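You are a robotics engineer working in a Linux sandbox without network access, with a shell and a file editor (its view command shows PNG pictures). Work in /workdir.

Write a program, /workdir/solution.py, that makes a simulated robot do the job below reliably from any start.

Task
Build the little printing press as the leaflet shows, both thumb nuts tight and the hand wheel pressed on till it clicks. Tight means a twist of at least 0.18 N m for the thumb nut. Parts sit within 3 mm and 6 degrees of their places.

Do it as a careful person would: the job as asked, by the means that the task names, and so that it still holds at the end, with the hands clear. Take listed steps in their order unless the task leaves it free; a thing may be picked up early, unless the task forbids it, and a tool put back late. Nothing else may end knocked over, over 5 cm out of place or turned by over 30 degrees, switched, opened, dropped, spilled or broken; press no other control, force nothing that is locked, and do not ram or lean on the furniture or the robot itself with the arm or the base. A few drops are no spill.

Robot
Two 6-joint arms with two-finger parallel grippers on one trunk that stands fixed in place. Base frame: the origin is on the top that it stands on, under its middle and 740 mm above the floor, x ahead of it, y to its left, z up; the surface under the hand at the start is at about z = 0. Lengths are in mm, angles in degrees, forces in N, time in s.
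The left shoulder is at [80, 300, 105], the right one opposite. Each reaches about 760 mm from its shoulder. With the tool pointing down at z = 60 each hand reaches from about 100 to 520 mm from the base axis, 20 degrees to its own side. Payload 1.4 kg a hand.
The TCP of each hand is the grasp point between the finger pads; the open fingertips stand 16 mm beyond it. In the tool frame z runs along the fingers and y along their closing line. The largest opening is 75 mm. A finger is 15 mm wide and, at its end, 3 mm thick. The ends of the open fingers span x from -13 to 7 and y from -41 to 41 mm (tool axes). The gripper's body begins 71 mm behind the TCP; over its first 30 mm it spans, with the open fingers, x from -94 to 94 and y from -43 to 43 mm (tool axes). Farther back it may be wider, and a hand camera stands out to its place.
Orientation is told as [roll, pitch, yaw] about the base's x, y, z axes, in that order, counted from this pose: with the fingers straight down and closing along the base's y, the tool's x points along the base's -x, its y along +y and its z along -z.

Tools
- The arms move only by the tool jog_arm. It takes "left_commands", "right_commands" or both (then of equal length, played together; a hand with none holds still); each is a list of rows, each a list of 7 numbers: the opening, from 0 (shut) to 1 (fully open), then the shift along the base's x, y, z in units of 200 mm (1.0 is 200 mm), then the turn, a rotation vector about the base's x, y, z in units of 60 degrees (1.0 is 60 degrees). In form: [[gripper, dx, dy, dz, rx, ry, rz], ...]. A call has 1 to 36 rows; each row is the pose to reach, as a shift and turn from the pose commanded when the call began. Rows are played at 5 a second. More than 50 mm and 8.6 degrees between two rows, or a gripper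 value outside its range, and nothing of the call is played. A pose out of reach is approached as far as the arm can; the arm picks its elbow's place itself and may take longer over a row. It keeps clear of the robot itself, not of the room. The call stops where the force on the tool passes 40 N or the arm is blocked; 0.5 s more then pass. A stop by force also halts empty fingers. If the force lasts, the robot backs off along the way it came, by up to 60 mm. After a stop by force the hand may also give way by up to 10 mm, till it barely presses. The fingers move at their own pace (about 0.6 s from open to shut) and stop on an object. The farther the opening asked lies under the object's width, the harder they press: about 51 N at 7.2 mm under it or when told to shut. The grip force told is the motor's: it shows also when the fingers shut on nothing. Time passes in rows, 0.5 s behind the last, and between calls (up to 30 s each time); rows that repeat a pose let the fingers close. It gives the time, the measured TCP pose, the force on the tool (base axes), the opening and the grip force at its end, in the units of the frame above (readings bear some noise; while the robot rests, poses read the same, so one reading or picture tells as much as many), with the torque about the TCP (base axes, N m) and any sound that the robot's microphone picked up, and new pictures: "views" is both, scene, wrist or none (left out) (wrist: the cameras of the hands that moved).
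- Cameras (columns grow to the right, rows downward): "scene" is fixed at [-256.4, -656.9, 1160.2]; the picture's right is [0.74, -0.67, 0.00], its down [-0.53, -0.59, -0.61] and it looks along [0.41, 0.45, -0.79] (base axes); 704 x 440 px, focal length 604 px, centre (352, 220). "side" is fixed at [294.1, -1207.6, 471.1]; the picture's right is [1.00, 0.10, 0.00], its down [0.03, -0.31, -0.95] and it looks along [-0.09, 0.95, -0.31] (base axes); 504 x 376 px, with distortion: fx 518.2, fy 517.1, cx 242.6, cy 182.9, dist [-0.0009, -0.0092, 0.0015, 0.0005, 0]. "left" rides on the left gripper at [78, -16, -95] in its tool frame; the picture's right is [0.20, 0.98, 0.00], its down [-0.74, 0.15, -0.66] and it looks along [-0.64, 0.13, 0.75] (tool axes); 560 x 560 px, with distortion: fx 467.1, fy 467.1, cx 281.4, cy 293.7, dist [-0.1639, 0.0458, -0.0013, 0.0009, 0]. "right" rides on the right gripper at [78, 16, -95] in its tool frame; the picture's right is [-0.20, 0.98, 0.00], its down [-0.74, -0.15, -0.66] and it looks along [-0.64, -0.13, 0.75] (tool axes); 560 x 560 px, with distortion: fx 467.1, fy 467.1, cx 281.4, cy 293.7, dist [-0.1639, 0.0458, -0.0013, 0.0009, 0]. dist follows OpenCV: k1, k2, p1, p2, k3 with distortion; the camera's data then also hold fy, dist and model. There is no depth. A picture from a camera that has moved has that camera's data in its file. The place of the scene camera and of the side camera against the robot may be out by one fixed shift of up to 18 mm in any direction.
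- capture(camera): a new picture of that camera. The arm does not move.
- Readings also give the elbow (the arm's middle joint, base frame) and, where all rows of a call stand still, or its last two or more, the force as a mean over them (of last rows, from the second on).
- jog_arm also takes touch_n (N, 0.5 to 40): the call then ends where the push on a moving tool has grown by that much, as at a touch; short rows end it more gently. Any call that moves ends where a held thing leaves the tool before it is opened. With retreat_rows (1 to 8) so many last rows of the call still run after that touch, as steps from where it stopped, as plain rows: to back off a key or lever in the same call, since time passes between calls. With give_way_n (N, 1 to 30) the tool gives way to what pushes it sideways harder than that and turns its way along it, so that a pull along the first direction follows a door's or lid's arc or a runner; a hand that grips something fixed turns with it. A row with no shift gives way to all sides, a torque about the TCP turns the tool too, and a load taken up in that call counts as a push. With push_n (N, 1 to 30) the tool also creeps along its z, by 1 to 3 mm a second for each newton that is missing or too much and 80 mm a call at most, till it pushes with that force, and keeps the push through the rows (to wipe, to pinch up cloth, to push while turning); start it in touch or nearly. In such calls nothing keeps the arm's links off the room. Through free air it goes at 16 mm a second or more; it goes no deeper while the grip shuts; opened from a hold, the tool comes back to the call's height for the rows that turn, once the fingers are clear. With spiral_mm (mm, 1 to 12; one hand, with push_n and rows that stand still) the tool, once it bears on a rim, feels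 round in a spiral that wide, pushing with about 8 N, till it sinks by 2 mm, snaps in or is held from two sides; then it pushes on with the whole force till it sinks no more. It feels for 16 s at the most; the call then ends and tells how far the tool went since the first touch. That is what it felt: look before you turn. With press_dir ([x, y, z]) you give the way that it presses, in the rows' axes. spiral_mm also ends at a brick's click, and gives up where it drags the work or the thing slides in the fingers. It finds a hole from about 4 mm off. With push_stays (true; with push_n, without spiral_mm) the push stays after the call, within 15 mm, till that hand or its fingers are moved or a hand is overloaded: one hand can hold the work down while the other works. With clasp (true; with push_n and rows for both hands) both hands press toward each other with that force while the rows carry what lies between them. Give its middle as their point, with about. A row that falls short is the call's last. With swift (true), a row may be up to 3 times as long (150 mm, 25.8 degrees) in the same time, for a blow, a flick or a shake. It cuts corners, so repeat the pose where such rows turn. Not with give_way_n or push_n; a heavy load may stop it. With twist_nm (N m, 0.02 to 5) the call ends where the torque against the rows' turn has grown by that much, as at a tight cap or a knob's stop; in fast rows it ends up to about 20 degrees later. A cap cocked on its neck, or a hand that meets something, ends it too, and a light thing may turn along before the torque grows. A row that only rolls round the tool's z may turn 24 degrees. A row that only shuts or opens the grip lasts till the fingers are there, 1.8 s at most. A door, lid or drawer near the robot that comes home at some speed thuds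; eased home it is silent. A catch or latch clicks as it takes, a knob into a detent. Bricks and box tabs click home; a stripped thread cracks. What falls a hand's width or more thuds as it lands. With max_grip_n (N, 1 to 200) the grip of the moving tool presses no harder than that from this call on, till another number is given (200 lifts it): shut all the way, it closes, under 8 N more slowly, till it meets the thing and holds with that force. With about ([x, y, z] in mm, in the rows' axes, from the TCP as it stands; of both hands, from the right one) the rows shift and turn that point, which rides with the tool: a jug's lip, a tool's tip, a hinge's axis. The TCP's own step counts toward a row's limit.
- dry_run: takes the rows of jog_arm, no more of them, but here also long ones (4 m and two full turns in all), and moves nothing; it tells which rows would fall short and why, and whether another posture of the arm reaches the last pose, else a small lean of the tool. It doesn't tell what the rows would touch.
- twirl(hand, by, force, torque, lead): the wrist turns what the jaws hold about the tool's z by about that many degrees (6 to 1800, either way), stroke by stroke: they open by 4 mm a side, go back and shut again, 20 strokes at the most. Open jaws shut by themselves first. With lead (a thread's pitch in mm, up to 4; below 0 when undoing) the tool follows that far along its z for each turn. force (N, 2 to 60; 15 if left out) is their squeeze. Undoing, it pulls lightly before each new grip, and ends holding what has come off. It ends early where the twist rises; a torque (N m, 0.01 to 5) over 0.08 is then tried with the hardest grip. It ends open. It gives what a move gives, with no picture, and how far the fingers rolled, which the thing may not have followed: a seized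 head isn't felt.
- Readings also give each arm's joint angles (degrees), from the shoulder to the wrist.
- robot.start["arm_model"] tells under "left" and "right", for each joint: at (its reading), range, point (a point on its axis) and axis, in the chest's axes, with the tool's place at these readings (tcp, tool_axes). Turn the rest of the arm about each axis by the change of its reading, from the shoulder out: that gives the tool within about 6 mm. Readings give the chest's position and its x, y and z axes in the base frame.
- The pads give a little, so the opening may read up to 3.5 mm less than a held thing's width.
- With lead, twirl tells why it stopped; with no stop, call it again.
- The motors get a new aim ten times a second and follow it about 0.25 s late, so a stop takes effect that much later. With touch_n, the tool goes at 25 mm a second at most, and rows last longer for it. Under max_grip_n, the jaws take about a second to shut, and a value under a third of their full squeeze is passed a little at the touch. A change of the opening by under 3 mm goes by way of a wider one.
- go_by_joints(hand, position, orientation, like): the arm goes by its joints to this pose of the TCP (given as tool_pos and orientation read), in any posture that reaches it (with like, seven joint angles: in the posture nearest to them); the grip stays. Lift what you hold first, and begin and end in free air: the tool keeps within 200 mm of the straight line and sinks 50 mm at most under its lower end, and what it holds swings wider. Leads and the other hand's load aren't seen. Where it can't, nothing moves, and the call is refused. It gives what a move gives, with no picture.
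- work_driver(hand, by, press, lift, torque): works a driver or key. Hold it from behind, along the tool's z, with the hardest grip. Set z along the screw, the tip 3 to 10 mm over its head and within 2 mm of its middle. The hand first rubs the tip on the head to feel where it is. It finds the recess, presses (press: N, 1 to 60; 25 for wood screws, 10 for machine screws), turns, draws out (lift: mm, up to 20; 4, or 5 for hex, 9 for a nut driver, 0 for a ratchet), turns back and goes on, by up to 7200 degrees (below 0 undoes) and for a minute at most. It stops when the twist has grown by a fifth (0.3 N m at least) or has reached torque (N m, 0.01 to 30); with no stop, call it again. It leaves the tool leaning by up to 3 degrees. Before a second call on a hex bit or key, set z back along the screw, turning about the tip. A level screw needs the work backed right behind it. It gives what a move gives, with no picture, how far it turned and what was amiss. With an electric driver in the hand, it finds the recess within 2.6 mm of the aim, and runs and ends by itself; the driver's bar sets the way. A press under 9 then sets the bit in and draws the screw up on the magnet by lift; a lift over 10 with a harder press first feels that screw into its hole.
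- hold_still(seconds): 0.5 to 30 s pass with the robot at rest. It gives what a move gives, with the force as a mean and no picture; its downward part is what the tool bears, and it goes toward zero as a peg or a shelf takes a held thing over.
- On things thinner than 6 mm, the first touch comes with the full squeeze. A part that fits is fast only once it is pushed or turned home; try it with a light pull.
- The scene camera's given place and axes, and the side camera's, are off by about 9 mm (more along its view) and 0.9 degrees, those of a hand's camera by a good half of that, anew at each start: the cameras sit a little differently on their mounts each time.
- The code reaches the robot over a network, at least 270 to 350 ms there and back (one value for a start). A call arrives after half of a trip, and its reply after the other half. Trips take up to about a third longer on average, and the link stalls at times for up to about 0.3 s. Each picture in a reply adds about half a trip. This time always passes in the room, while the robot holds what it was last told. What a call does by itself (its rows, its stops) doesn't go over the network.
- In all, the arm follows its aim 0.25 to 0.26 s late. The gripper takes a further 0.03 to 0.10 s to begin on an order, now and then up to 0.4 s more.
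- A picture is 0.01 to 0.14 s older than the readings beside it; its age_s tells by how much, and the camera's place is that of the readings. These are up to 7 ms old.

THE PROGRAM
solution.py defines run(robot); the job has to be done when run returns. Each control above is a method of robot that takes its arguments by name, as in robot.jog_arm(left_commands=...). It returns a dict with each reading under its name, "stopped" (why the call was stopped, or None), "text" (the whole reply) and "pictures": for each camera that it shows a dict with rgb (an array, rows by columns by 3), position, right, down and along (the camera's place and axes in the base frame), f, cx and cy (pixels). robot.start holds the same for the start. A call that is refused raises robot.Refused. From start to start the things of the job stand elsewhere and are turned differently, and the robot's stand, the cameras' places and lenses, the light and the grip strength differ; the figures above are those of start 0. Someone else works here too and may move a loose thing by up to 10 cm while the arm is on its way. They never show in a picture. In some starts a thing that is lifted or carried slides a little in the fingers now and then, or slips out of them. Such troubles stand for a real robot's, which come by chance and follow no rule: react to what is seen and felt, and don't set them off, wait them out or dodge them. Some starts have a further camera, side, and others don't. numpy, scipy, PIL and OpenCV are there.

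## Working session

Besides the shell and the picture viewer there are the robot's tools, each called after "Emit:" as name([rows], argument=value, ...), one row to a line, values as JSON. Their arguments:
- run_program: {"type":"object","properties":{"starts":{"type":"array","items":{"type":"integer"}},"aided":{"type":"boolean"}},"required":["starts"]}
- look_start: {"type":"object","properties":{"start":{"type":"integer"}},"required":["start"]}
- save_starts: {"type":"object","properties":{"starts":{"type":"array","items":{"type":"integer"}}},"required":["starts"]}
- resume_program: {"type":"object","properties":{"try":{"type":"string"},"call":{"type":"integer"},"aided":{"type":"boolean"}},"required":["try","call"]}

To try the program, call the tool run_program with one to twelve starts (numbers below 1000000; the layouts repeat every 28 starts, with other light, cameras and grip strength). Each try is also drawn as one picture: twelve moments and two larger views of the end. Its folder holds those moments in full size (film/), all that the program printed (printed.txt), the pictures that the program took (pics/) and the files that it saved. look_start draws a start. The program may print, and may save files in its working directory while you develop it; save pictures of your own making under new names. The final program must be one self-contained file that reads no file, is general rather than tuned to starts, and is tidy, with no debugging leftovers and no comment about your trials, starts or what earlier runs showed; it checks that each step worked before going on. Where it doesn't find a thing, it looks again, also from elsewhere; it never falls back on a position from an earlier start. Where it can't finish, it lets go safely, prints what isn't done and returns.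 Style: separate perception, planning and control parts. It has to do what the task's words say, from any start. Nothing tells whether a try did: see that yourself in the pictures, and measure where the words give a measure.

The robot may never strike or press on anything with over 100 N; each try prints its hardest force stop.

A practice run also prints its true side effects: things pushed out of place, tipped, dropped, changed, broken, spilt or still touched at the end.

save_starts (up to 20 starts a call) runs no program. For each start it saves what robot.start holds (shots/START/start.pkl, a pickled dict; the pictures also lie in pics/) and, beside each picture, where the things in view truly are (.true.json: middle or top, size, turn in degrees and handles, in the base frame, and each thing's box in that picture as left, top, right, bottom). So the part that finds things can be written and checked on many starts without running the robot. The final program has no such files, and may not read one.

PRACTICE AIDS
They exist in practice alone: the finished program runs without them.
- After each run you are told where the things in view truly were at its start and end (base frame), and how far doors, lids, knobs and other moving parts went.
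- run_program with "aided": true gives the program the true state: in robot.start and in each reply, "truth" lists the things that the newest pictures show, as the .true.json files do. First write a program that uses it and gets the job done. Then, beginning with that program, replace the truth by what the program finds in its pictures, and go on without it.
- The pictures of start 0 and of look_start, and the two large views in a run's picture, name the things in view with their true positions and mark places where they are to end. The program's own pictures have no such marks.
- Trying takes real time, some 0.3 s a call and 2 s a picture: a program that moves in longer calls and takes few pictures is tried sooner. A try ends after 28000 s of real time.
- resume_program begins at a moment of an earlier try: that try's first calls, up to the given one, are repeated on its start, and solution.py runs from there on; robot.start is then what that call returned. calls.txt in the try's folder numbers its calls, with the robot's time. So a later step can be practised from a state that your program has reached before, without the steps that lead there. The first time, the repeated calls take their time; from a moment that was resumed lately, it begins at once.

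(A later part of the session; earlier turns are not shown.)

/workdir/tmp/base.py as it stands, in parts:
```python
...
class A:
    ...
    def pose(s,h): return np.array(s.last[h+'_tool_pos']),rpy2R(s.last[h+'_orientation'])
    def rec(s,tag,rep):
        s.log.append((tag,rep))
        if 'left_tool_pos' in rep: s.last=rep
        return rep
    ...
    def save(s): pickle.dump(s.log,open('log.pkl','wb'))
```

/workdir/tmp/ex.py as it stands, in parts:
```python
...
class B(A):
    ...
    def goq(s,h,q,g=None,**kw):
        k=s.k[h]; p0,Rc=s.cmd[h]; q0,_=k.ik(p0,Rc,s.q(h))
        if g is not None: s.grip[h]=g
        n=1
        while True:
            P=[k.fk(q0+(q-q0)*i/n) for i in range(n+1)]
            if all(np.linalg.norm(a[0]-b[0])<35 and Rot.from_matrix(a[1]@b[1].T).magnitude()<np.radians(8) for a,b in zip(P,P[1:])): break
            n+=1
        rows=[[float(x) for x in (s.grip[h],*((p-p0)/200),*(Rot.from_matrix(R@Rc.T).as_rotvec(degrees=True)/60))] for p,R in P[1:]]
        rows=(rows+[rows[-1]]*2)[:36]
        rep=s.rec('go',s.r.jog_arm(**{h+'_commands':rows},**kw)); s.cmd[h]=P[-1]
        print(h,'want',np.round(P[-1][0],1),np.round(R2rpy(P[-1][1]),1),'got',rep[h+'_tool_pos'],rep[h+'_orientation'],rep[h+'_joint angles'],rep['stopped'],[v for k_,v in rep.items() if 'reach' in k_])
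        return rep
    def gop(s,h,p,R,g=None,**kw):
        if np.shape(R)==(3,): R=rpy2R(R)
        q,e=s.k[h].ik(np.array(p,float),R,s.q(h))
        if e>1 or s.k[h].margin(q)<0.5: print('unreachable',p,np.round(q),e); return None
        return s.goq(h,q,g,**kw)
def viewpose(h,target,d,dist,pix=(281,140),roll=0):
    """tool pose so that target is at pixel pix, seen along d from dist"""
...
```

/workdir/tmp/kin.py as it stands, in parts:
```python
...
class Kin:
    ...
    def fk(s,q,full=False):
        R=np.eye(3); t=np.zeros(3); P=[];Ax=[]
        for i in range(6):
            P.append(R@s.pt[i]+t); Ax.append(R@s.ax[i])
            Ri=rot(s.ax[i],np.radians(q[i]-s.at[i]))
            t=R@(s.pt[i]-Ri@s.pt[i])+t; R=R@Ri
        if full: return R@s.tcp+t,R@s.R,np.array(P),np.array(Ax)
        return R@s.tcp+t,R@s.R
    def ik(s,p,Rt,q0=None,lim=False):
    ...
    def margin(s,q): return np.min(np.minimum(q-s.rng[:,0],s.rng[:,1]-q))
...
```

View /workdir/tmp/leaf0.png

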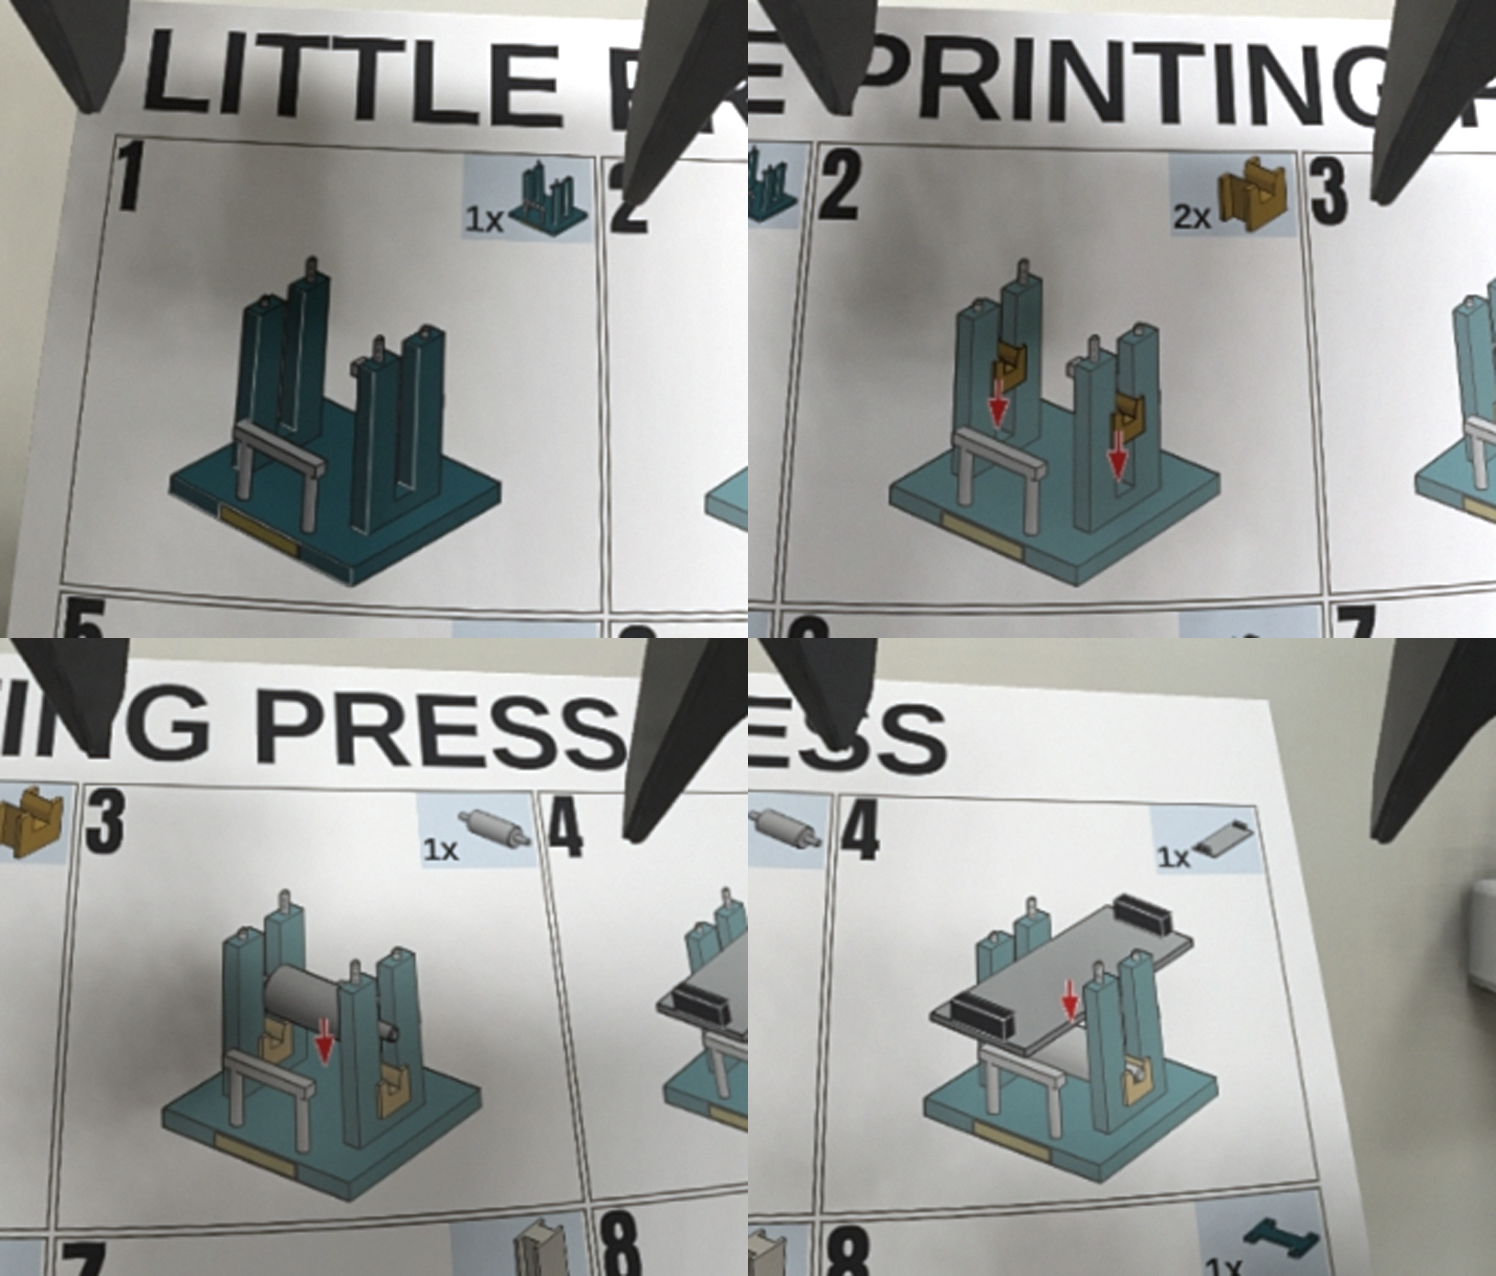

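View /workdir/tmp/leaf1.png

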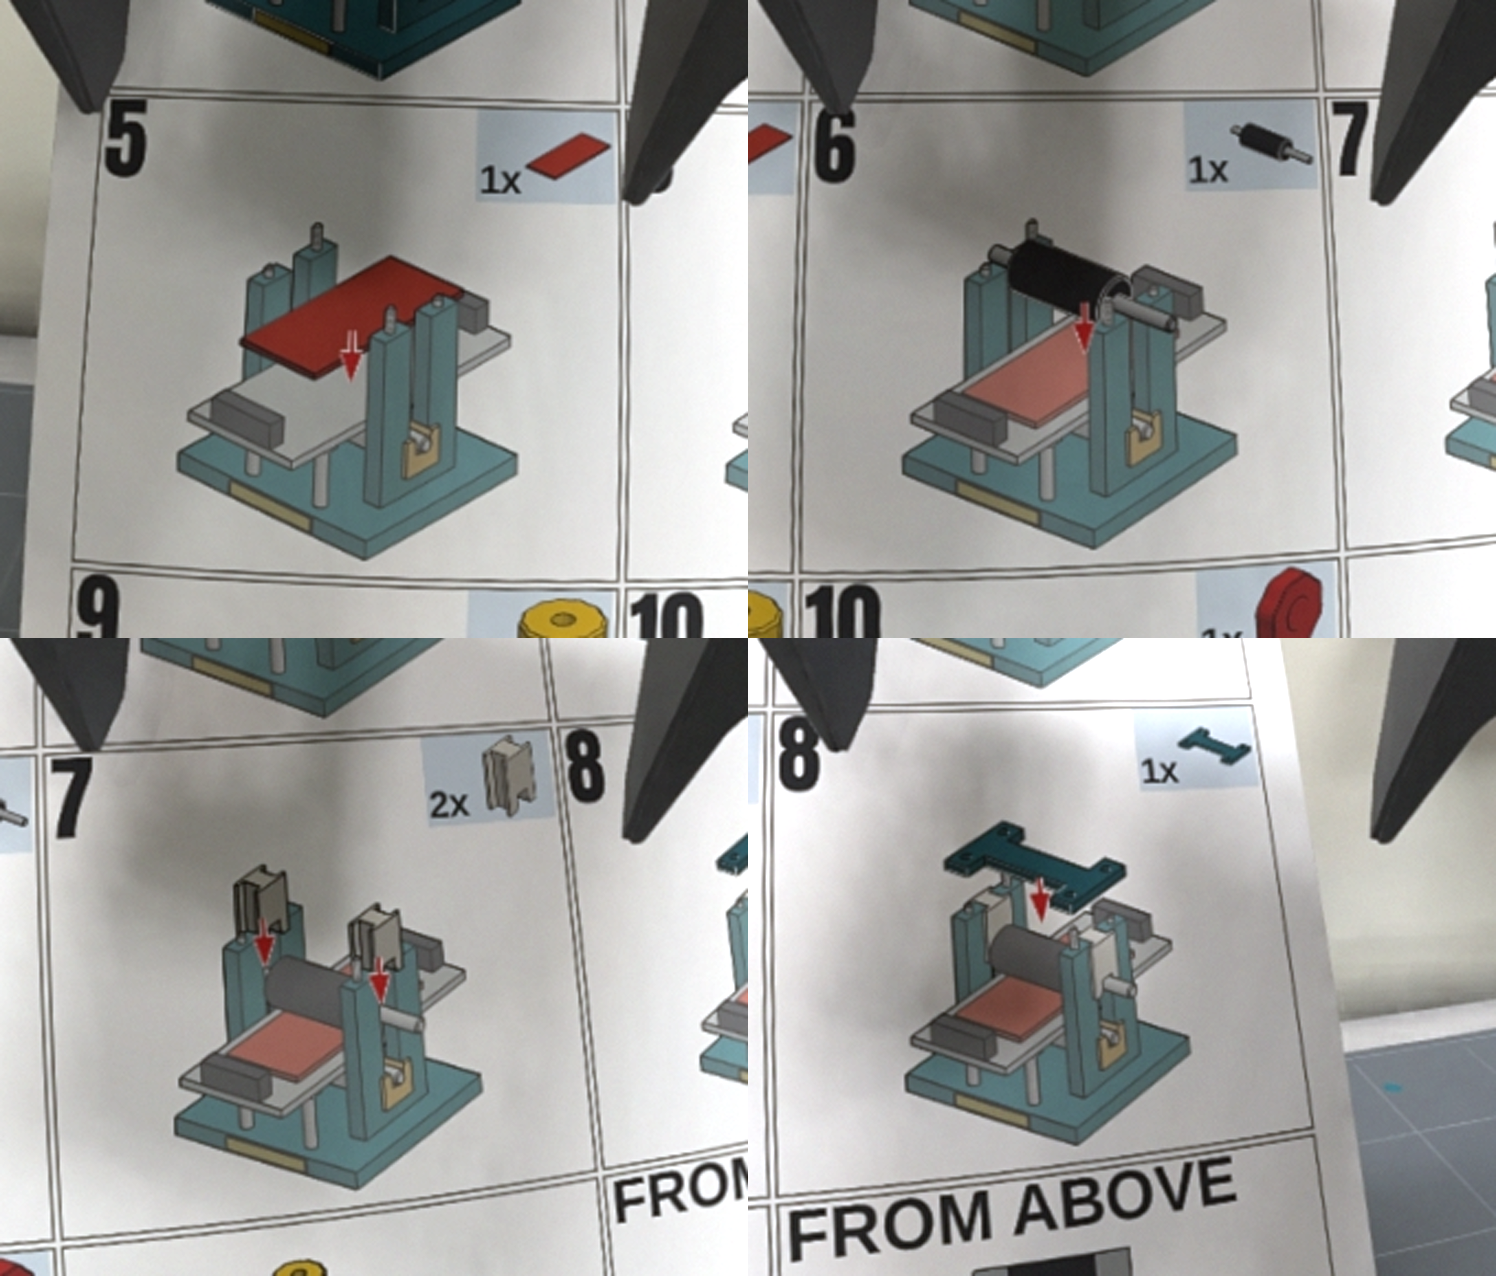

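View /workdir/tmp/leaf2.png

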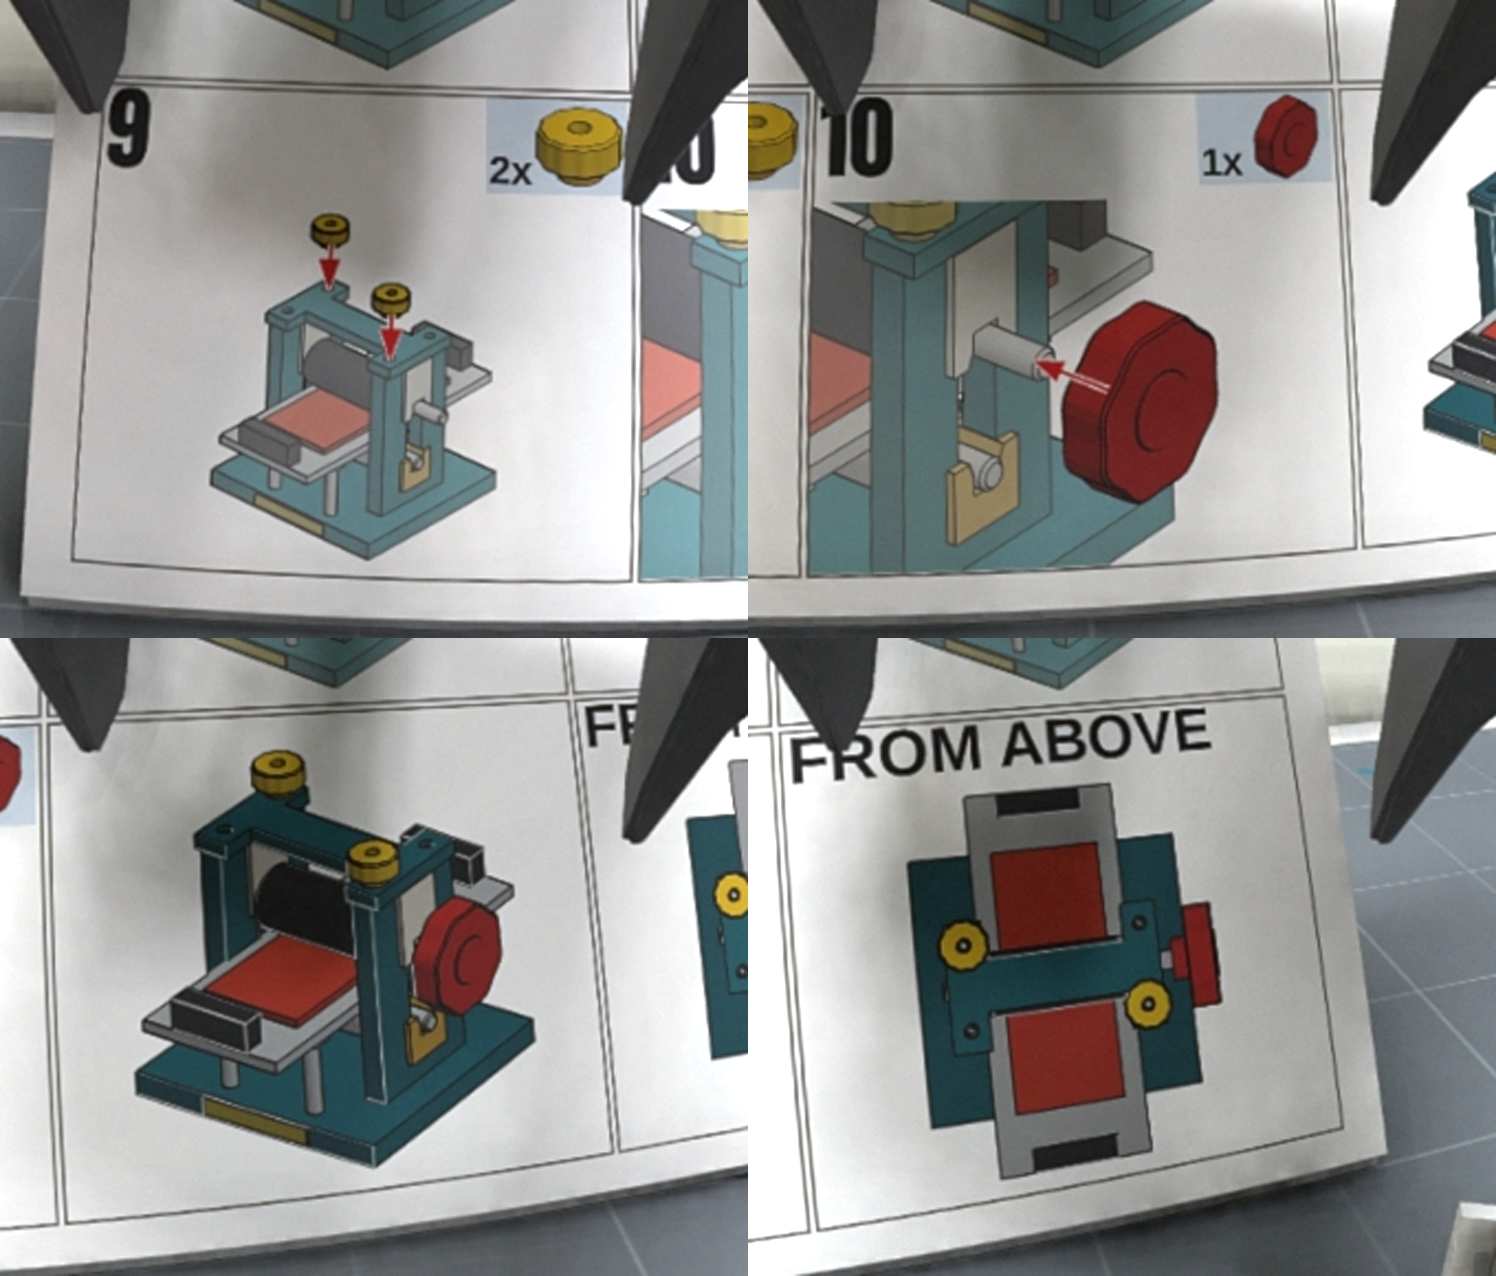

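```bash
cd /workdir
cat >> tmp/ex.py <<'E'
HP=np.array([[x,y,z] for x,y,z in [(0,40,16),(0,-40,16),(0,0,16),(-20,42,-25),(-20,-42,-25)]]+[[x,y,z] for x in(-94,-45,0,45,94) for y in(-43,0,43) for z in(-71,-110)]+[[-44,0,-170],[-44,0,-240]],float)
def clear(p,R,truth,m=15):
    P=p+HP@R.T
    if P[:,2].min()<6+m: return False
    for t in truth:
        if 'size' not in t or t['name']=='grey work board': continue
        c=np.array(t['centre'])
        if t['name']=='leaflet':
            x0=c[0]-97
            if np.any((abs(P[:,1]-c[1])<240)&(P[:,2]<290)&(P[:,0]>x0-35+P[:,2]*.5)): return False
            continue
        r=max(t['size'])*.6+m+10
        if np.any((np.linalg.norm(P[:,:2]-c[:2],axis=1)<r)&(P[:,2]<t['foot_top_z'][1]+m+10)): return False
    return True
def safe_go(a,h,p,R,truth,**kw):
    k=a.k[h]; q,e=k.ik(p,R,a.q(h))
    if e>1 or k.margin(q)<1:
        q0=k.at.copy(); q0[0]=np.degrees(np.arctan2(p[1]-k.pt[0][1],p[0]-60))*(-1 if h=='left' else 1)
        q,e=k.ik(p,R,q0)
        if e>1 or k.margin(q)<1: return None
    if not clear(p,R,truth): return None
    q0=a.q(h)
    def ok(qa,qb): return all(clear(*k.fk(qa+(qb-qa)*u),truth,8) for u in np.linspace(0.1,1,12))
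    if not ok(q0,q):
        ua=np.array([q0[0],-10,75,72,90,q0[5]]); ub=np.array([q[0],-10,75,72,90,q[5]])
        if not(ok(q0,ua) and ok(ub,q)): return None
        a.goq(h,ua); a.goq(h,ub)
    return a.goq(h,q,**kw)
def orbit(a,h,name,T,truth,dist,els,azs,pix=(281,170)):
    base=np.degrees(np.arctan2(T[1]-a.k[h].pt[0][1],T[0]-60))
    for el in els:
        for az in azs:
            e,z=np.radians(el),np.radians(base+az)
            d=[np.cos(z)*np.cos(e),np.sin(z)*np.cos(e),-np.sin(e)]
            for dd,px in [(dist,pix),(dist,(281,290)),(dist*1.15,pix),(dist*1.15,(281,290)),(dist*1.3,(281,290))]:
                p,R=viewpose(h,T,d,dd,px)
                r=safe_go(a,h,p,R,truth,views='wrist')
                if r: a.log[-1]=((name,h,el,az),r); break
        azs=azs[::-1]
E
cat > solution.py <<'E'
import sys; sys.path.insert(0,'/workdir/tmp')
from ex import *
def run(robot):
    a=B(robot); tr=robot.start['truth']
    C=lambda n,i=0:np.array([t['centre'] for t in tr if t['name']==n][i])
    a.gop('left',[330,300,220],[0,-25,0])
    a.gop('right',[300,-330,220],[0,-25,0])
    orbit(a,'left','frame',C('press frame')+[0,0,10],tr,230,[30,55,80],[-70,-25,25,70])
    orbit(a,'left','brass',C('brass lower bearing'),tr,165,[35,65],[-70,0,70])
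    orbit(a,'left','nut',C('thumb nut'),tr,165,[25,65],[-40,40])
    orbit(a,'left','steel',C('steel roller'),tr,180,[35,70],[-60,0,60])
    orbit(a,'left','pad',C('red felt pad'),tr,200,[25,60],[-50,30])
    orbit(a,'left','bed',C('press bed'),tr,230,[25,65],[-60,0,60])
    orbit(a,'right','white',C('white upper bearing'),tr,165,[30,65],[-70,0,70])
    orbit(a,'right','black',C('black rubber roller'),tr,185,[35,70],[-60,0,50])
    orbit(a,'right','wheel',C('red hand wheel'),tr,175,[30,65],[-80,0,80])
    orbit(a,'right','bridge',C('teal top bridge'),tr,180,[25,65],[-50,0,40])
    a.save()
E
```

```text
(no output)
```

Emit:
run_program(starts=[1], aided=true)

```text
start 1: the program ran to its end; ended at 93 s after 36 calls; force stops 1, the hardest at 49 N; side effects: board press is still touched; picture: runs/006_start1/film.png
truly, at the start (base frame, mm): press frame middle [211.0, 137.0, 73.0], turned 179.0 degrees; brass lower bearing middle [334.0, 54.0, 18.0], turned 138.0 degrees; white upper bearing middle [224.0, -132.0, 26.0], turned -158.0 degrees; brass lower bearing middle [483.0, 34.0, 18.0], turned -68.0 degrees; white upper bearing middle [550.0, -228.0, 26.0], turned 146.0 degrees; steel roller middle [266.0, 316.0, 22.0], turned -179.0 degrees; black rubber roller middle [277.0, -94.0, 22.0], turned -179.0 degrees; press bed middle [355.0, 529.0, 23.0], turned -143.0 degrees; red felt pad middle [413.0, 374.0, 16.0], turned -89.0 degrees; teal top bridge middle [458.0, -215.0, 18.0], turned -89.0 degrees; thumb nut middle [401.0, 157.0, 14.0], turned -176.0 degrees; thumb nut middle [500.0, -13.0, 14.0], turned 94.0 degrees; red hand wheel middle [335.0, -264.0, 33.0], turned 1.0 degrees; grey work board middle [459.0, 121.0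, 7.0], turned -89.0 degrees; yellow t-shirt middle [351.0, -539.0, 33.0]; leaflet middle [618.0, 125.0, 139.0], turned -89.0 degrees
truly, at the end (base frame, mm): press frame middle [211.0, 137.0, 73.0], turned 179.0 degrees; brass lower bearing middle [334.0, 54.0, 18.0], turned 138.0 degrees; white upper bearing middle [224.0, -132.0, 26.0], turned -158.0 degrees; brass lower bearing middle [483.0, 34.0, 18.0], turned -68.0 degrees; white upper bearing middle [550.0, -228.0, 26.0], turned 146.0 degrees; steel roller middle [266.0, 315.0, 22.0], turned -179.0 degrees; black rubber roller middle [322.0, -95.0, 22.0], turned 16.0 degrees; press bed middle [355.0, 529.0, 23.0], turned -143.0 degrees; red felt pad middle [413.0, 374.0, 16.0], turned -89.0 degrees; teal top bridge middle [458.0, -215.0, 18.0], turned -89.0 degrees; thumb nut middle [401.0, 157.0, 14.0], turned -176.0 degrees; thumb nut middle [500.0, -14.0, 14.0], turned 94.0 degrees; red hand wheel middle [335.0, -265.0, 33.0], turned 1.0 degrees; grey work board middle [459.0, 120.0, 7.0], turned -89.0 degrees; leaflet middle [618.0, 124.0, 139.0], turned -89.0 degrees; yellow t-shirt middle [351.0, -539.0, 33.0]
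nt [274.5 561.7  96. ] [  9.3 -37.8 -37. ] got [222.7, 352.2, 100.6] [-21.3, -15.6, -61.2] [-20.5, -3.0, 0.0, 115.3, 87.5, 72.5, -87.7] None ['row 3 (row 3: joint 4 at its end (1 is at the shoulder); short by 11.0 mm and 2.0 degrees)']
left want [286.4 475.7  96. ] [  9.3 -37.8  23. ] got [234.9, 263.4, 100.8] [-21.8, -16.1, -1.5] [-8.2, -24.5, 0.0, 130.9, 61.5, 65.8, -10.2] None []
left want [371.2 412.  110.6] [  9.3 -37.8  83. ] got [318.5, 200.3, 113.6] [-21.7, -15.9, 58.2] [18.1, -19.1, 0.0, 125.9, 48.1, 99.2, 71.2] None []
right want [ 182.8 -113.1   86.2] [ -7.7 -33.  -10.3] got [181.5, -114.6, 89.0] [-7.5, -32.7, -10.3] [71.1, -7.8, 0.0, 121.0, 70.2, 123.3, 84.6] None []
right want [ 192.1 -164.2   86.2] [ -7.7 -33.   59.7] got [181.2, -157.5, 88.3] [-2.1, -28.1, 42.4] [53.8, -36.5, 0.0, 139.3, 49.9, 97.4, 10.1] None ["row 10 (row 10: the arm would meet the robot's body; short by 5.0 mm and 7.0 degrees)"]
right want [ 243.4 -173.    86.2] [ -7.7 -33.  129.7] got [181.2, -157.2, 87.8] [-1.8, -27.9, 42.4] [53.5, -36.3, 0.0, 139.3, 49.8, 96.9, 9.8] None ["row 1 (row 1: the arm would meet the robot's body; short by 6.0 mm and 7.0 degrees)"]
right want [ 224.9 -134.5  101.3] [  0.3   1.2 127.4] got [164.3, -122.1, 100.2] [-36.9, -12.2, 56.3] [83.1, -1.6, 0.0, 118.2, 72.0, 127.7, 33.9] None []
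right want [ 222.  -133.7  101.3] [ 0.3  1.2 57.4] got [165.0, -128.5, 98.7] [-36.9, -12.9, 22.0] [73.5, 10.1, 0.0, 107.3, 87.3, 120.9, 62.7] None ['row 5 (row 5: joint 4 at its end (1 is at the shoulder); short by 2.0 mm and 4.0 degrees)']
right want [ 221.8 -130.7  101.3] [  0.3   1.2 -12.6] got [164.6, -129.5, 97.9] [-37.0, -12.9, 21.2] [73.3, 10.3, 0.0, 107.4, 87.5, 120.7, 63.4] None ['row 1 (row 1: joint 4 at its end (1 is at the shoulder); short by 3.0 mm and 7.0 degrees)']
right want [114.2  18.1 333.7] [ 39.8 -17.8   3.4] got [165.7, -124.3, 100.5] [-36.3, -13.7, 21.2] [73.6, 10.4, 0.0, 106.2, 87.6, 120.9, 63.6] None ['row 1 (row 1: joint 4 at its end (1 is at the shoulder); short by 20.0 mm and 3.0 degrees)']
right want [193.2  -7.4 332.7] [ 39.3 -19.1  -9.6] got [242.1, -148.3, 100.0] [-37.1, -15.1, 8.2] [55.1, 14.8, 0.0, 100.7, 85.7, 124.3, 58.6] None []
right want [242.5 -83.5  83.2] [ -6.3 -28.1  -3.2] got [346.4, -140.8, 37.1] [-62.1, -27.3, 18.2] [50.9, 43.7, 0.0, 85.8, 86.1, 149.3, 70.1] stopped in row 7 (right hand): the force on the tool passed its limit at 49 N (the readings are from after the stop); the commanded pose is now the measured one []
```

```bash
cd /workdir; head -27 runs/006_start1/printed.txt | cut -c1-330
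```

```text
left want [330. 300. 220.] [ -0. -25.  -0.] got [331.3, 300.1, 221.4] [-0.2, -25.2, 0.1] [-0.1, -10.0, 0.0, 92.3, 72.6, 89.8, -0.1] None []
right want [ 300. -330.  220.] [ -0. -25.  -0.] got [298.9, -329.5, 220.0] [-0.3, -24.5, 0.2] [-7.8, -15.6, 0.0, 96.6, 74.6, 86.9, -7.3] None []
left want [173.5 253.5 152.1] [  4.1 -19.  -84.6] got [174.5, 254.8, 153.6] [4.4, -19.1, -84.6] [18.6, -39.0, 0.0, 122.6, 84.3, 74.5, -63.7] None []
left want [ 97.6 183.2 152.1] [  4.1 -19.  -34.6] got [95.9, 182.8, 151.1] [3.9, -18.9, -34.6] [80.8, -35.4, 0.0, 121.9, 83.0, 106.3, 45.4] None []
left want [ 78.8 -13.1 326.1] [-33.6 -28.6 -26.6] got [78.9, -13.2, 325.7] [-33.5, -28.3, -26.2] [80.9, -9.9, 0.0, 74.9, 72.3, 90.2, 46.0] None []
left want [236.6  52.3 318.6] [-15.9 -40.5 -28.3] got [237.0, 49.4, 316.7] [-15.9, -40.2, -28.0] [52.3, -9.6, 0.0, 75.0, 71.8, 90.3, 18.3] None []
left want [175.1 151.6 189.7] [  1.8  -8.6 -34. ] got [175.8, 150.3, 190.2] [1.7, -8.8, -34.3] [52.0, -14.0, 0.0, 100.8, 85.3, 94.3, 17.5] None []
left want [199.1 173.8 189.7] [  1.8  -8.6 -84. ] got [199.5, 173.6, 189.9] [2.0, -8.6, -83.8] [47.0, -15.8, 0.0, 102.3, 85.5, 86.5, -36.4] None []
left want [289.5  91.9 323.1] [ 29.  -33.3 -92.2] got [288.7, 92.7, 322.9] [28.6, -33.5, -91.8] [46.9, -10.1, 0.0, 75.1, 72.2, 89.9, -36.1] None []
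left want [293.   85.1 329. ] [-36.6 -24.4  24.6] got [291.9, 84.9, 327.7] [-36.3, -24.5, 24.1] [36.5, -10.2, 0.0, 75.4, 71.9, 90.0, 52.5] None []
left want [331.7  52.7  93.3] [-0.2  1.2 16.4] got [329.8, 51.7, 93.7] [-0.2, 0.9, 16.5] [36.7, 27.2, 0.0, 78.1, 75.1, 89.2, 53.2] None []
left want [332.   55.7  93.3] [ -0.2   1.2 -53.6] got [331.9, 56.1, 94.0] [-0.3, 1.0, -53.4] [43.1, 32.2, 0.0, 70.4, 78.4, 89.9, -10.3] None []
left want [286.5  98.7 317.7] [  9.5 -42.1 -57.1] got [286.3, 99.0, 315.8] [9.0, -42.1, -57.1] [42.7, -10.3, 0.0, 75.7, 71.7, 89.3, -10.6] None []
left want [381.6 285.2 333.3] [ 39.5 -18.5 -78.5] got [381.0, 284.7, 333.2] [39.4, -18.4, -78.2] [9.9, -9.9, 0.0, 74.9, 72.2, 90.5, -61.8] None []
left want [363.1 230.4  51. ] [  5.3 -23.9 -75.5] got [363.2, 231.6, 53.3] [5.8, -23.5, -75.5] [9.7, 0.9, 0.0, 120.2, 43.3, 71.3, -62.0] None []
left want [404.5 150.   66.9] [ -0.2   1.2 -74.4] got [403.9, 150.6, 67.7] [-0.5, 0.8, -74.6] [28.5, 31.1, 0.0, 78.0, 71.8, 90.3, -46.1] None []
left want [235.4 360.5  95.8] [  6.4 -28.1 -68.8] got [236.8, 360.9, 96.3] [6.3, -27.7, -68.6] [-31.5, -23.0, 0.0, 129.2, 72.0, 61.7, -98.1] None []
left want [212.1 311.7  95.8] [  6.4 -28.1  -8.8] got [209.6, 325.0, 95.7] [6.5, -21.8, -24.6] [-7.6, -41.2, 0.0, 138.0, 61.2, 84.3, -29.8] None ["row 8 (row 8: the arm would meet the robot's body; short by 7.0 mm and 9.0 degrees)"]
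left want [269.2 322.6  88.1] [-1.2  6.1 52.7] got [209.5, 324.8, 95.9] [6.6, -21.8, -24.7] [-7.5, -41.3, 0.0, 138.1, 61.2, 84.2, -29.8] None ["row 1 (row 1: the arm would meet the robot's body; short by 3.0 mm and 7.0 degrees)"]
left want [273.3 316.5  88.1] [-1.2  6.1 -7.3] got [213.4, 320.4, 94.3] [7.0, -21.6, -84.7] [-16.2, -31.8, 0.0, 133.6, 75.1, 67.6, -99.0] None []
left want [264.9 317.5 113.5] [ -1.2   6.1 -67.3] got [208.8, 319.6, 101.3] [7.2, -21.8, -99.8] [-18.2, -29.0, 0.0, 130.8, 82.2, 67.4, -117.4] None ['row 3 (row 3: joint 6 at its end (1 is at the shoulder); short by 4.0 mm and 7.0 degrees)']
left want [344.6 427.6  89. ] [  9.3 -37.8 -53. ] got [211.0, 320.2, 100.6] [7.4, -22.3, -99.4] [-18.8, -28.5, 0.0, 130.8, 81.8, 66.9, -117.6] None ['row 1 (row 1: joint 6 at its end (1 is at the shoulder); short by 14.0 mm and 6.0 degrees)']
left want [402.4 364.4  99.7] [ 0.8 -3.7 30.1] got [268.4, 256.8, 111.1] [-23.0, -3.3, -12.9] [-2.7, -2.0, 0.0, 112.2, 73.1, 67.1, -16.9] None []
left want [401.7 382.8  99.7] [  0.8  -3.7 -49.9] got [260.1, 271.1, 109.8] [-23.0, -3.4, -66.8] [7.4, 6.4, 0.0, 104.7, 87.5, 75.8, -62.4] None ['row 8 (row 8: joint 4 at its end (1 is at the shoulder); short by 3.0 mm and 4.0 degrees)']
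left want [274.5 561.7  96. ] [  9.3 -37.8 -37. ] got [222.7, 352.2, 100.6] [-21.3, -15.6, -61.2] [-20.5, -3.0, 0.0, 115.3, 87.5, 72.5, -87.7] None ['row 3 (row 3: joint 4 at its end (1 is at the shoulder); short by 11.0 mm and 2.0 degrees)']
left want [286.4 475.7  96. ] [  9.3 -37.8  23. ] got [234.9, 263.4, 100.8] [-21.8, -16.1, -1.5] [-8.2, -24.5, 0.0, 130.9, 61.5, 65.8, -10.2] None []
left want [371.2 412.  110.6] [  9.3 -37.8  83. ] got [318.5, 200.3, 113.6] [-21.7, -15.9, 58.2] [18.1, -19.1, 0.0, 125.9, 48.1, 99.2, 71.2] None []
```

```bash
cd /workdir; cat > tmp/show.py <<'E'
import pickle,cv2,numpy as np,sys
def proj(pic,P):
    P=np.atleast_2d(P)-pic['position']; z=P@pic['along']; x=P@pic['right']/z; y=P@pic['down']/z
    if 'dist' in pic:
        k1,k2,p1,p2,k3=pic['dist']; r=x*x+y*y; s=1+k1*r+k2*r*r+k3*r**3
        x,y=x*s+2*p1*x*y+p2*(r+2*x*x),y*s+p1*(r+2*y*y)+2*p2*x*y
    return np.stack([pic['f']*x+pic['cx'],pic.get('fy',pic['f'])*y+pic['cy']],1)
def bright(im,g=0.6): return (255*(im/255.)**g).astype(np.uint8)
def crop(pic,T,half,size,flip=True):
    u,v=proj(pic,T)[0]; s=size/2/half
    M=np.array([[s,0,size/2-s*u],[0,s,size/2-s*v]])
    im=cv2.warpAffine(bright(pic['rgb']),M,(size,size),flags=cv2.INTER_CUBIC)
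    return im[::-1,::-1].copy() if flip else im
def sheet(ims,cols,fn):
    ims=list(ims)
    while len(ims)%cols: ims.append(np.zeros_like(ims[0]))
    cv2.imwrite(fn,np.vstack([np.hstack(ims[i:i+cols]) for i in range(0,len(ims),cols)])[:,:,::-1])
E
python3 -c "
import sys; sys.path.insert(0,'tmp')
from show import *
L=pickle.load(open('runs/006_start1/log.pkl','rb'))
print([t for t,r in L])
sheet([crop(r['pictures']['left'],[211,137,80],230,740) for t,r in L if t[0]=='frame'][:4],2,'tmp/a.png')
"
```

```text
['go', 'go', ('frame', 'left', 30, -25), ('frame', 'left', 30, 25), 'go', 'go', ('frame', 'left', 55, 25), ('frame', 'left', 55, -25), 'go', 'go', ('brass', 'left', 65, 70), ('brass', 'left', 65, 0), 'go', 'go', ('nut', 'left', 25, -40), ('nut', 'left', 65, -40), ('steel', 'left', 35, -60), ('steel', 'left', 35, 0), ('steel', 'left', 70, 60), ('steel', 'left', 70, 0), ('steel', 'left', 70, -60), ('pad', 'left', 25, -50), ('pad', 'left', 60, 30), ('pad', 'left', 60, -50), ('bed', 'left', 25, -60), ('bed', 'left', 25, 0), ('bed', 'left', 25, 60), ('white', 'right', 30, -70), ('white', 'right', 30, 0), ('white', 'right', 30, 70), ('white', 'right', 65, 70), ('white', 'right', 65, 0), ('white', 'right', 65, -70), 'go', 'go', ('black', 'right', 35, -60)]
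```

View /workdir/tmp/a.png

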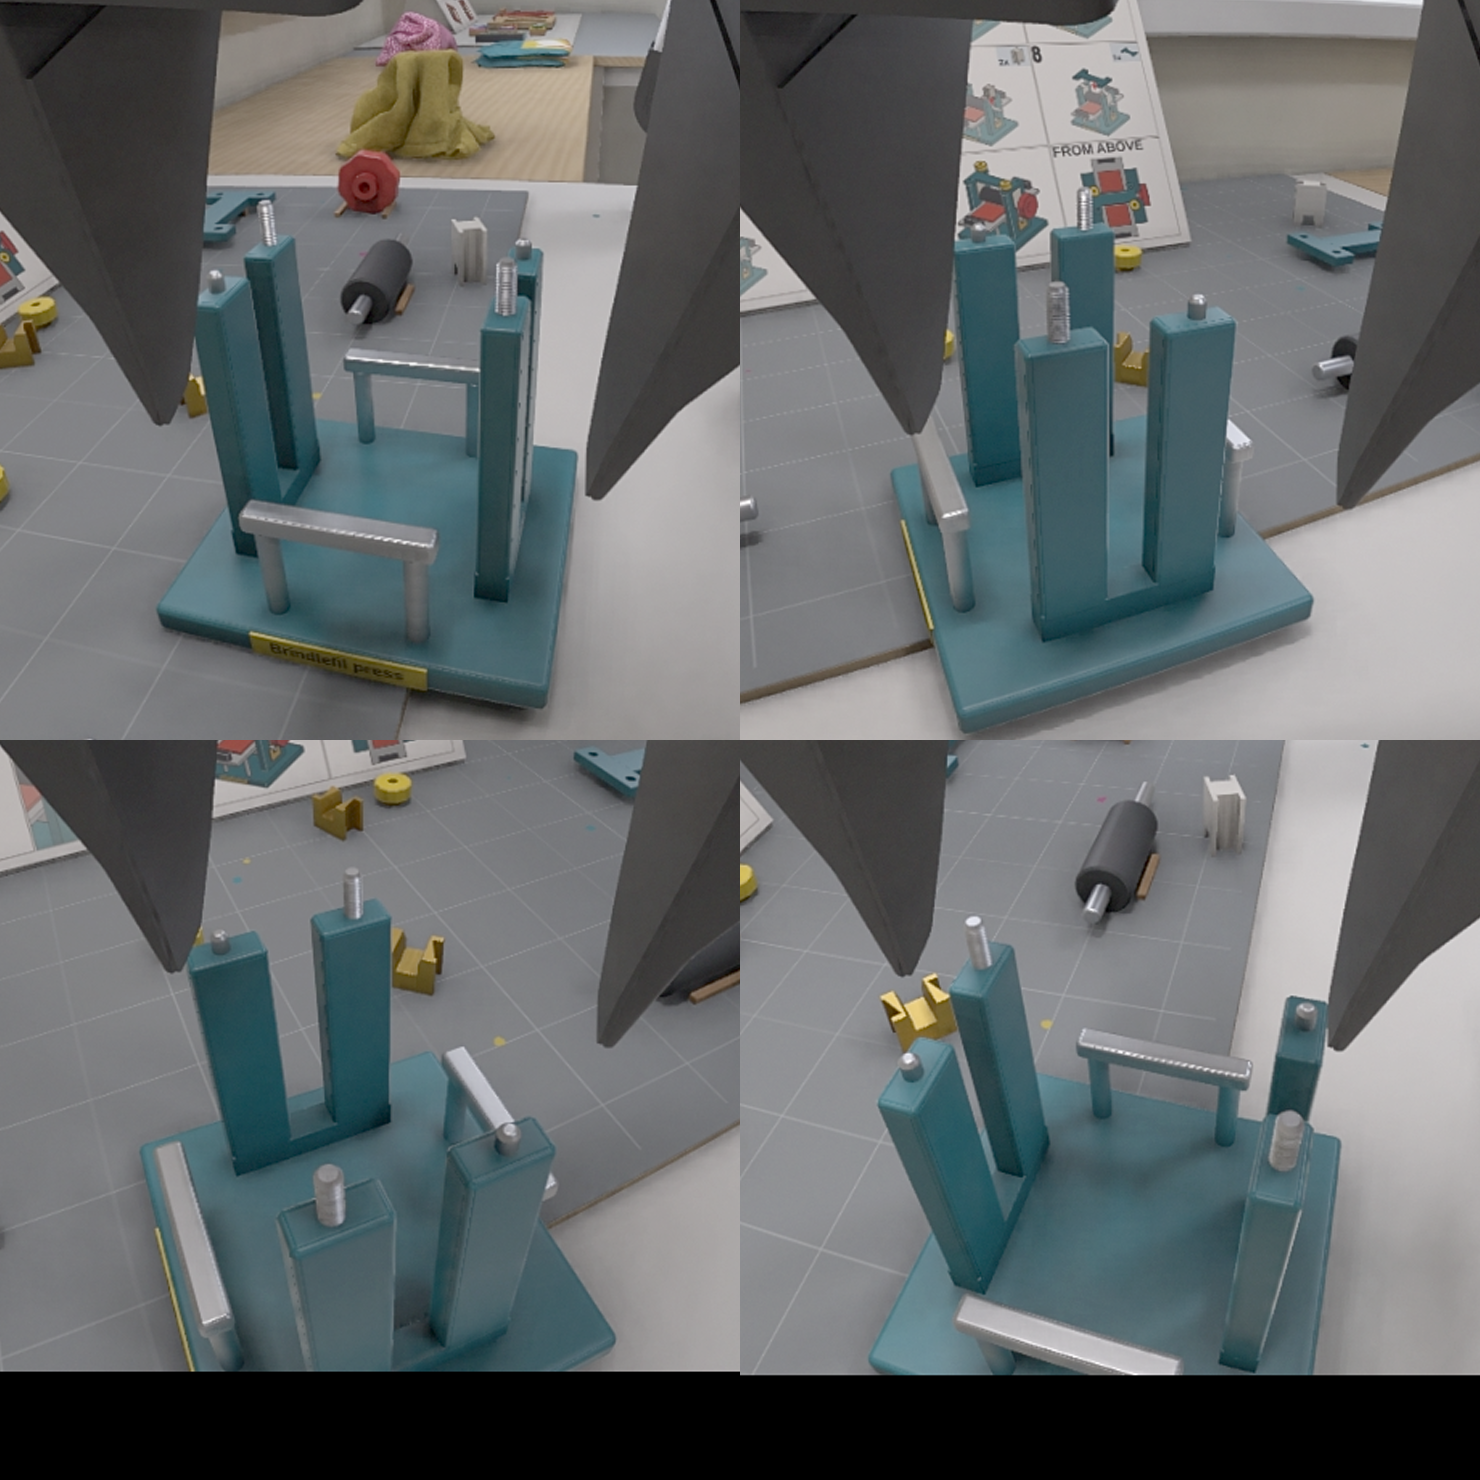

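```bash
cd /workdir; python3 - <<'E'
s=open('tmp/ex.py').read()
s=s.replace("""        rep=s.rec('go',s.r.jog_arm(**{h+'_commands':rows},**kw)); s.cmd[h]=P[-1]
""","""        d=s.r.dry_run(**{h+'_commands':rows})
        if 'short' in d['text'] and 'row' in d['text'] and not d['text'].count('no row'):
            print('DRY',d['text'][:300]); 
            if 'short by' in d['text']: return None
        rep=s.rec('go',s.r.jog_arm(**{h+'_commands':rows},**kw)); s.cmd[h]=P[-1]
        if rep['stopped'] or any('reach' in k_ for k_ in rep): s.cmd[h]=s.pose(h); print('RESYNC')
""")
s=s.replace("""    if P[:,2].min()<6+m: return False
""","""    if P[:,2].min()<6+m: return False
    for sy in (300,-300):
        if np.any((np.hypot(P[:,0]-70,P[:,1]-sy)<85)&(P[:,2]<260)): return False
    if np.any((np.hypot(P[:,0],P[:,1])<90)): return False
""")
s=s.replace("        a.goq(h,ua); a.goq(h,ub)\n","        if not(a.goq(h,ua) and a.goq(h,ub)): return None\n")
s=s.replace("r=max(t['size'])*.6+m+10","r=max(t['size'])*.55+m")
open('tmp/ex.py','w').write(s)
E
cat > solution.py <<'E'
import sys; sys.path.insert(0,'/workdir/tmp')
from ex import *
def run(robot):
    a=B(robot); tr=robot.start['truth']
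    print(robot.dry_run(left_commands=[[1,0,0,0.1,0,0,0]]))
    print(robot.dry_run(left_commands=[[1,0,0,0.1,0,0,0],[1,0,0,1,0,0,0]])['text'])
    C=lambda n,i=0:np.array([t['centre'] for t in tr if t['name']==n][i])
    a.gop('left',[330,300,220],[0,-25,0])
    a.gop('right',[300,-330,220],[0,-25,0])
    orbit(a,'left','brass',C('brass lower bearing',0),tr,170,[35,55,75],[-70,-20,30,70],(281,230))
    orbit(a,'left','brass2',C('brass lower bearing',1),tr,170,[35,60],[-50,0,50],(281,230))
    orbit(a,'left','nut',C('thumb nut',1),tr,175,[22,45],[-30,30],(281,230))
    orbit(a,'left','steel',C('steel roller'),tr,180,[40,70],[-70,0,70],(281,200))
    orbit(a,'left','pad',C('red felt pad'),tr,200,[20,60],[-50,30],(281,200))
    orbit(a,'left','bed',C('press bed'),tr,230,[25,65],[-60,0,60],(281,200))
    a.goq('left',np.array([-20,-10,75,72,90,0.]))
    orbit(a,'right','white',C('white upper bearing',1),tr,170,[30,50,75],[-70,-20,30,70],(281,230))
    orbit(a,'right','black',C('black rubber roller'),tr,185,[35,70],[-60,0,50],(281,200))
    orbit(a,'right','wheel',C('red hand wheel'),tr,180,[25,60],[-85,-40,0,40,85],(281,230))
    orbit(a,'right','bridge',C('teal top bridge'),tr,190,[20,65],[-50,0,40],(281,200))
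    a.save()
E
python3 -c "
import pickle
T=pickle.load(open('tmp/T.pkl','rb'))
print([(t['name'],t['centre']) for t in T[12]])"
```

```text
[('press frame', [228.0, 183.0, 73.0]), ('brass lower bearing', [423.0, 455.0, 18.0]), ('white upper bearing', [207.0, 34.0, 26.0]), ('brass lower bearing', [239.0, 318.0, 18.0]), ('white upper bearing', [267.0, 67.0, 26.0]), ('steel roller', [285.0, 342.0, 22.0]), ('black rubber roller', [284.0, -68.0, 22.0]), ('press bed', [265.0, 496.0, 21.0]), ('red felt pad', [434.0, 396.0, 16.0]), ('teal top bridge', [461.0, -194.0, 18.0]), ('thumb nut', [542.0, -145.0, 14.0]), ('thumb nut', [462.0, 145.0, 14.0]), ('red hand wheel', [337.0, -240.0, 33.0]), ('grey work board', [473.0, 141.0, 7.0]), ('yellow t-shirt', [351.0, -589.0, 33.0]), ('leaflet', [632.0, 140.0, 139.0])]
```

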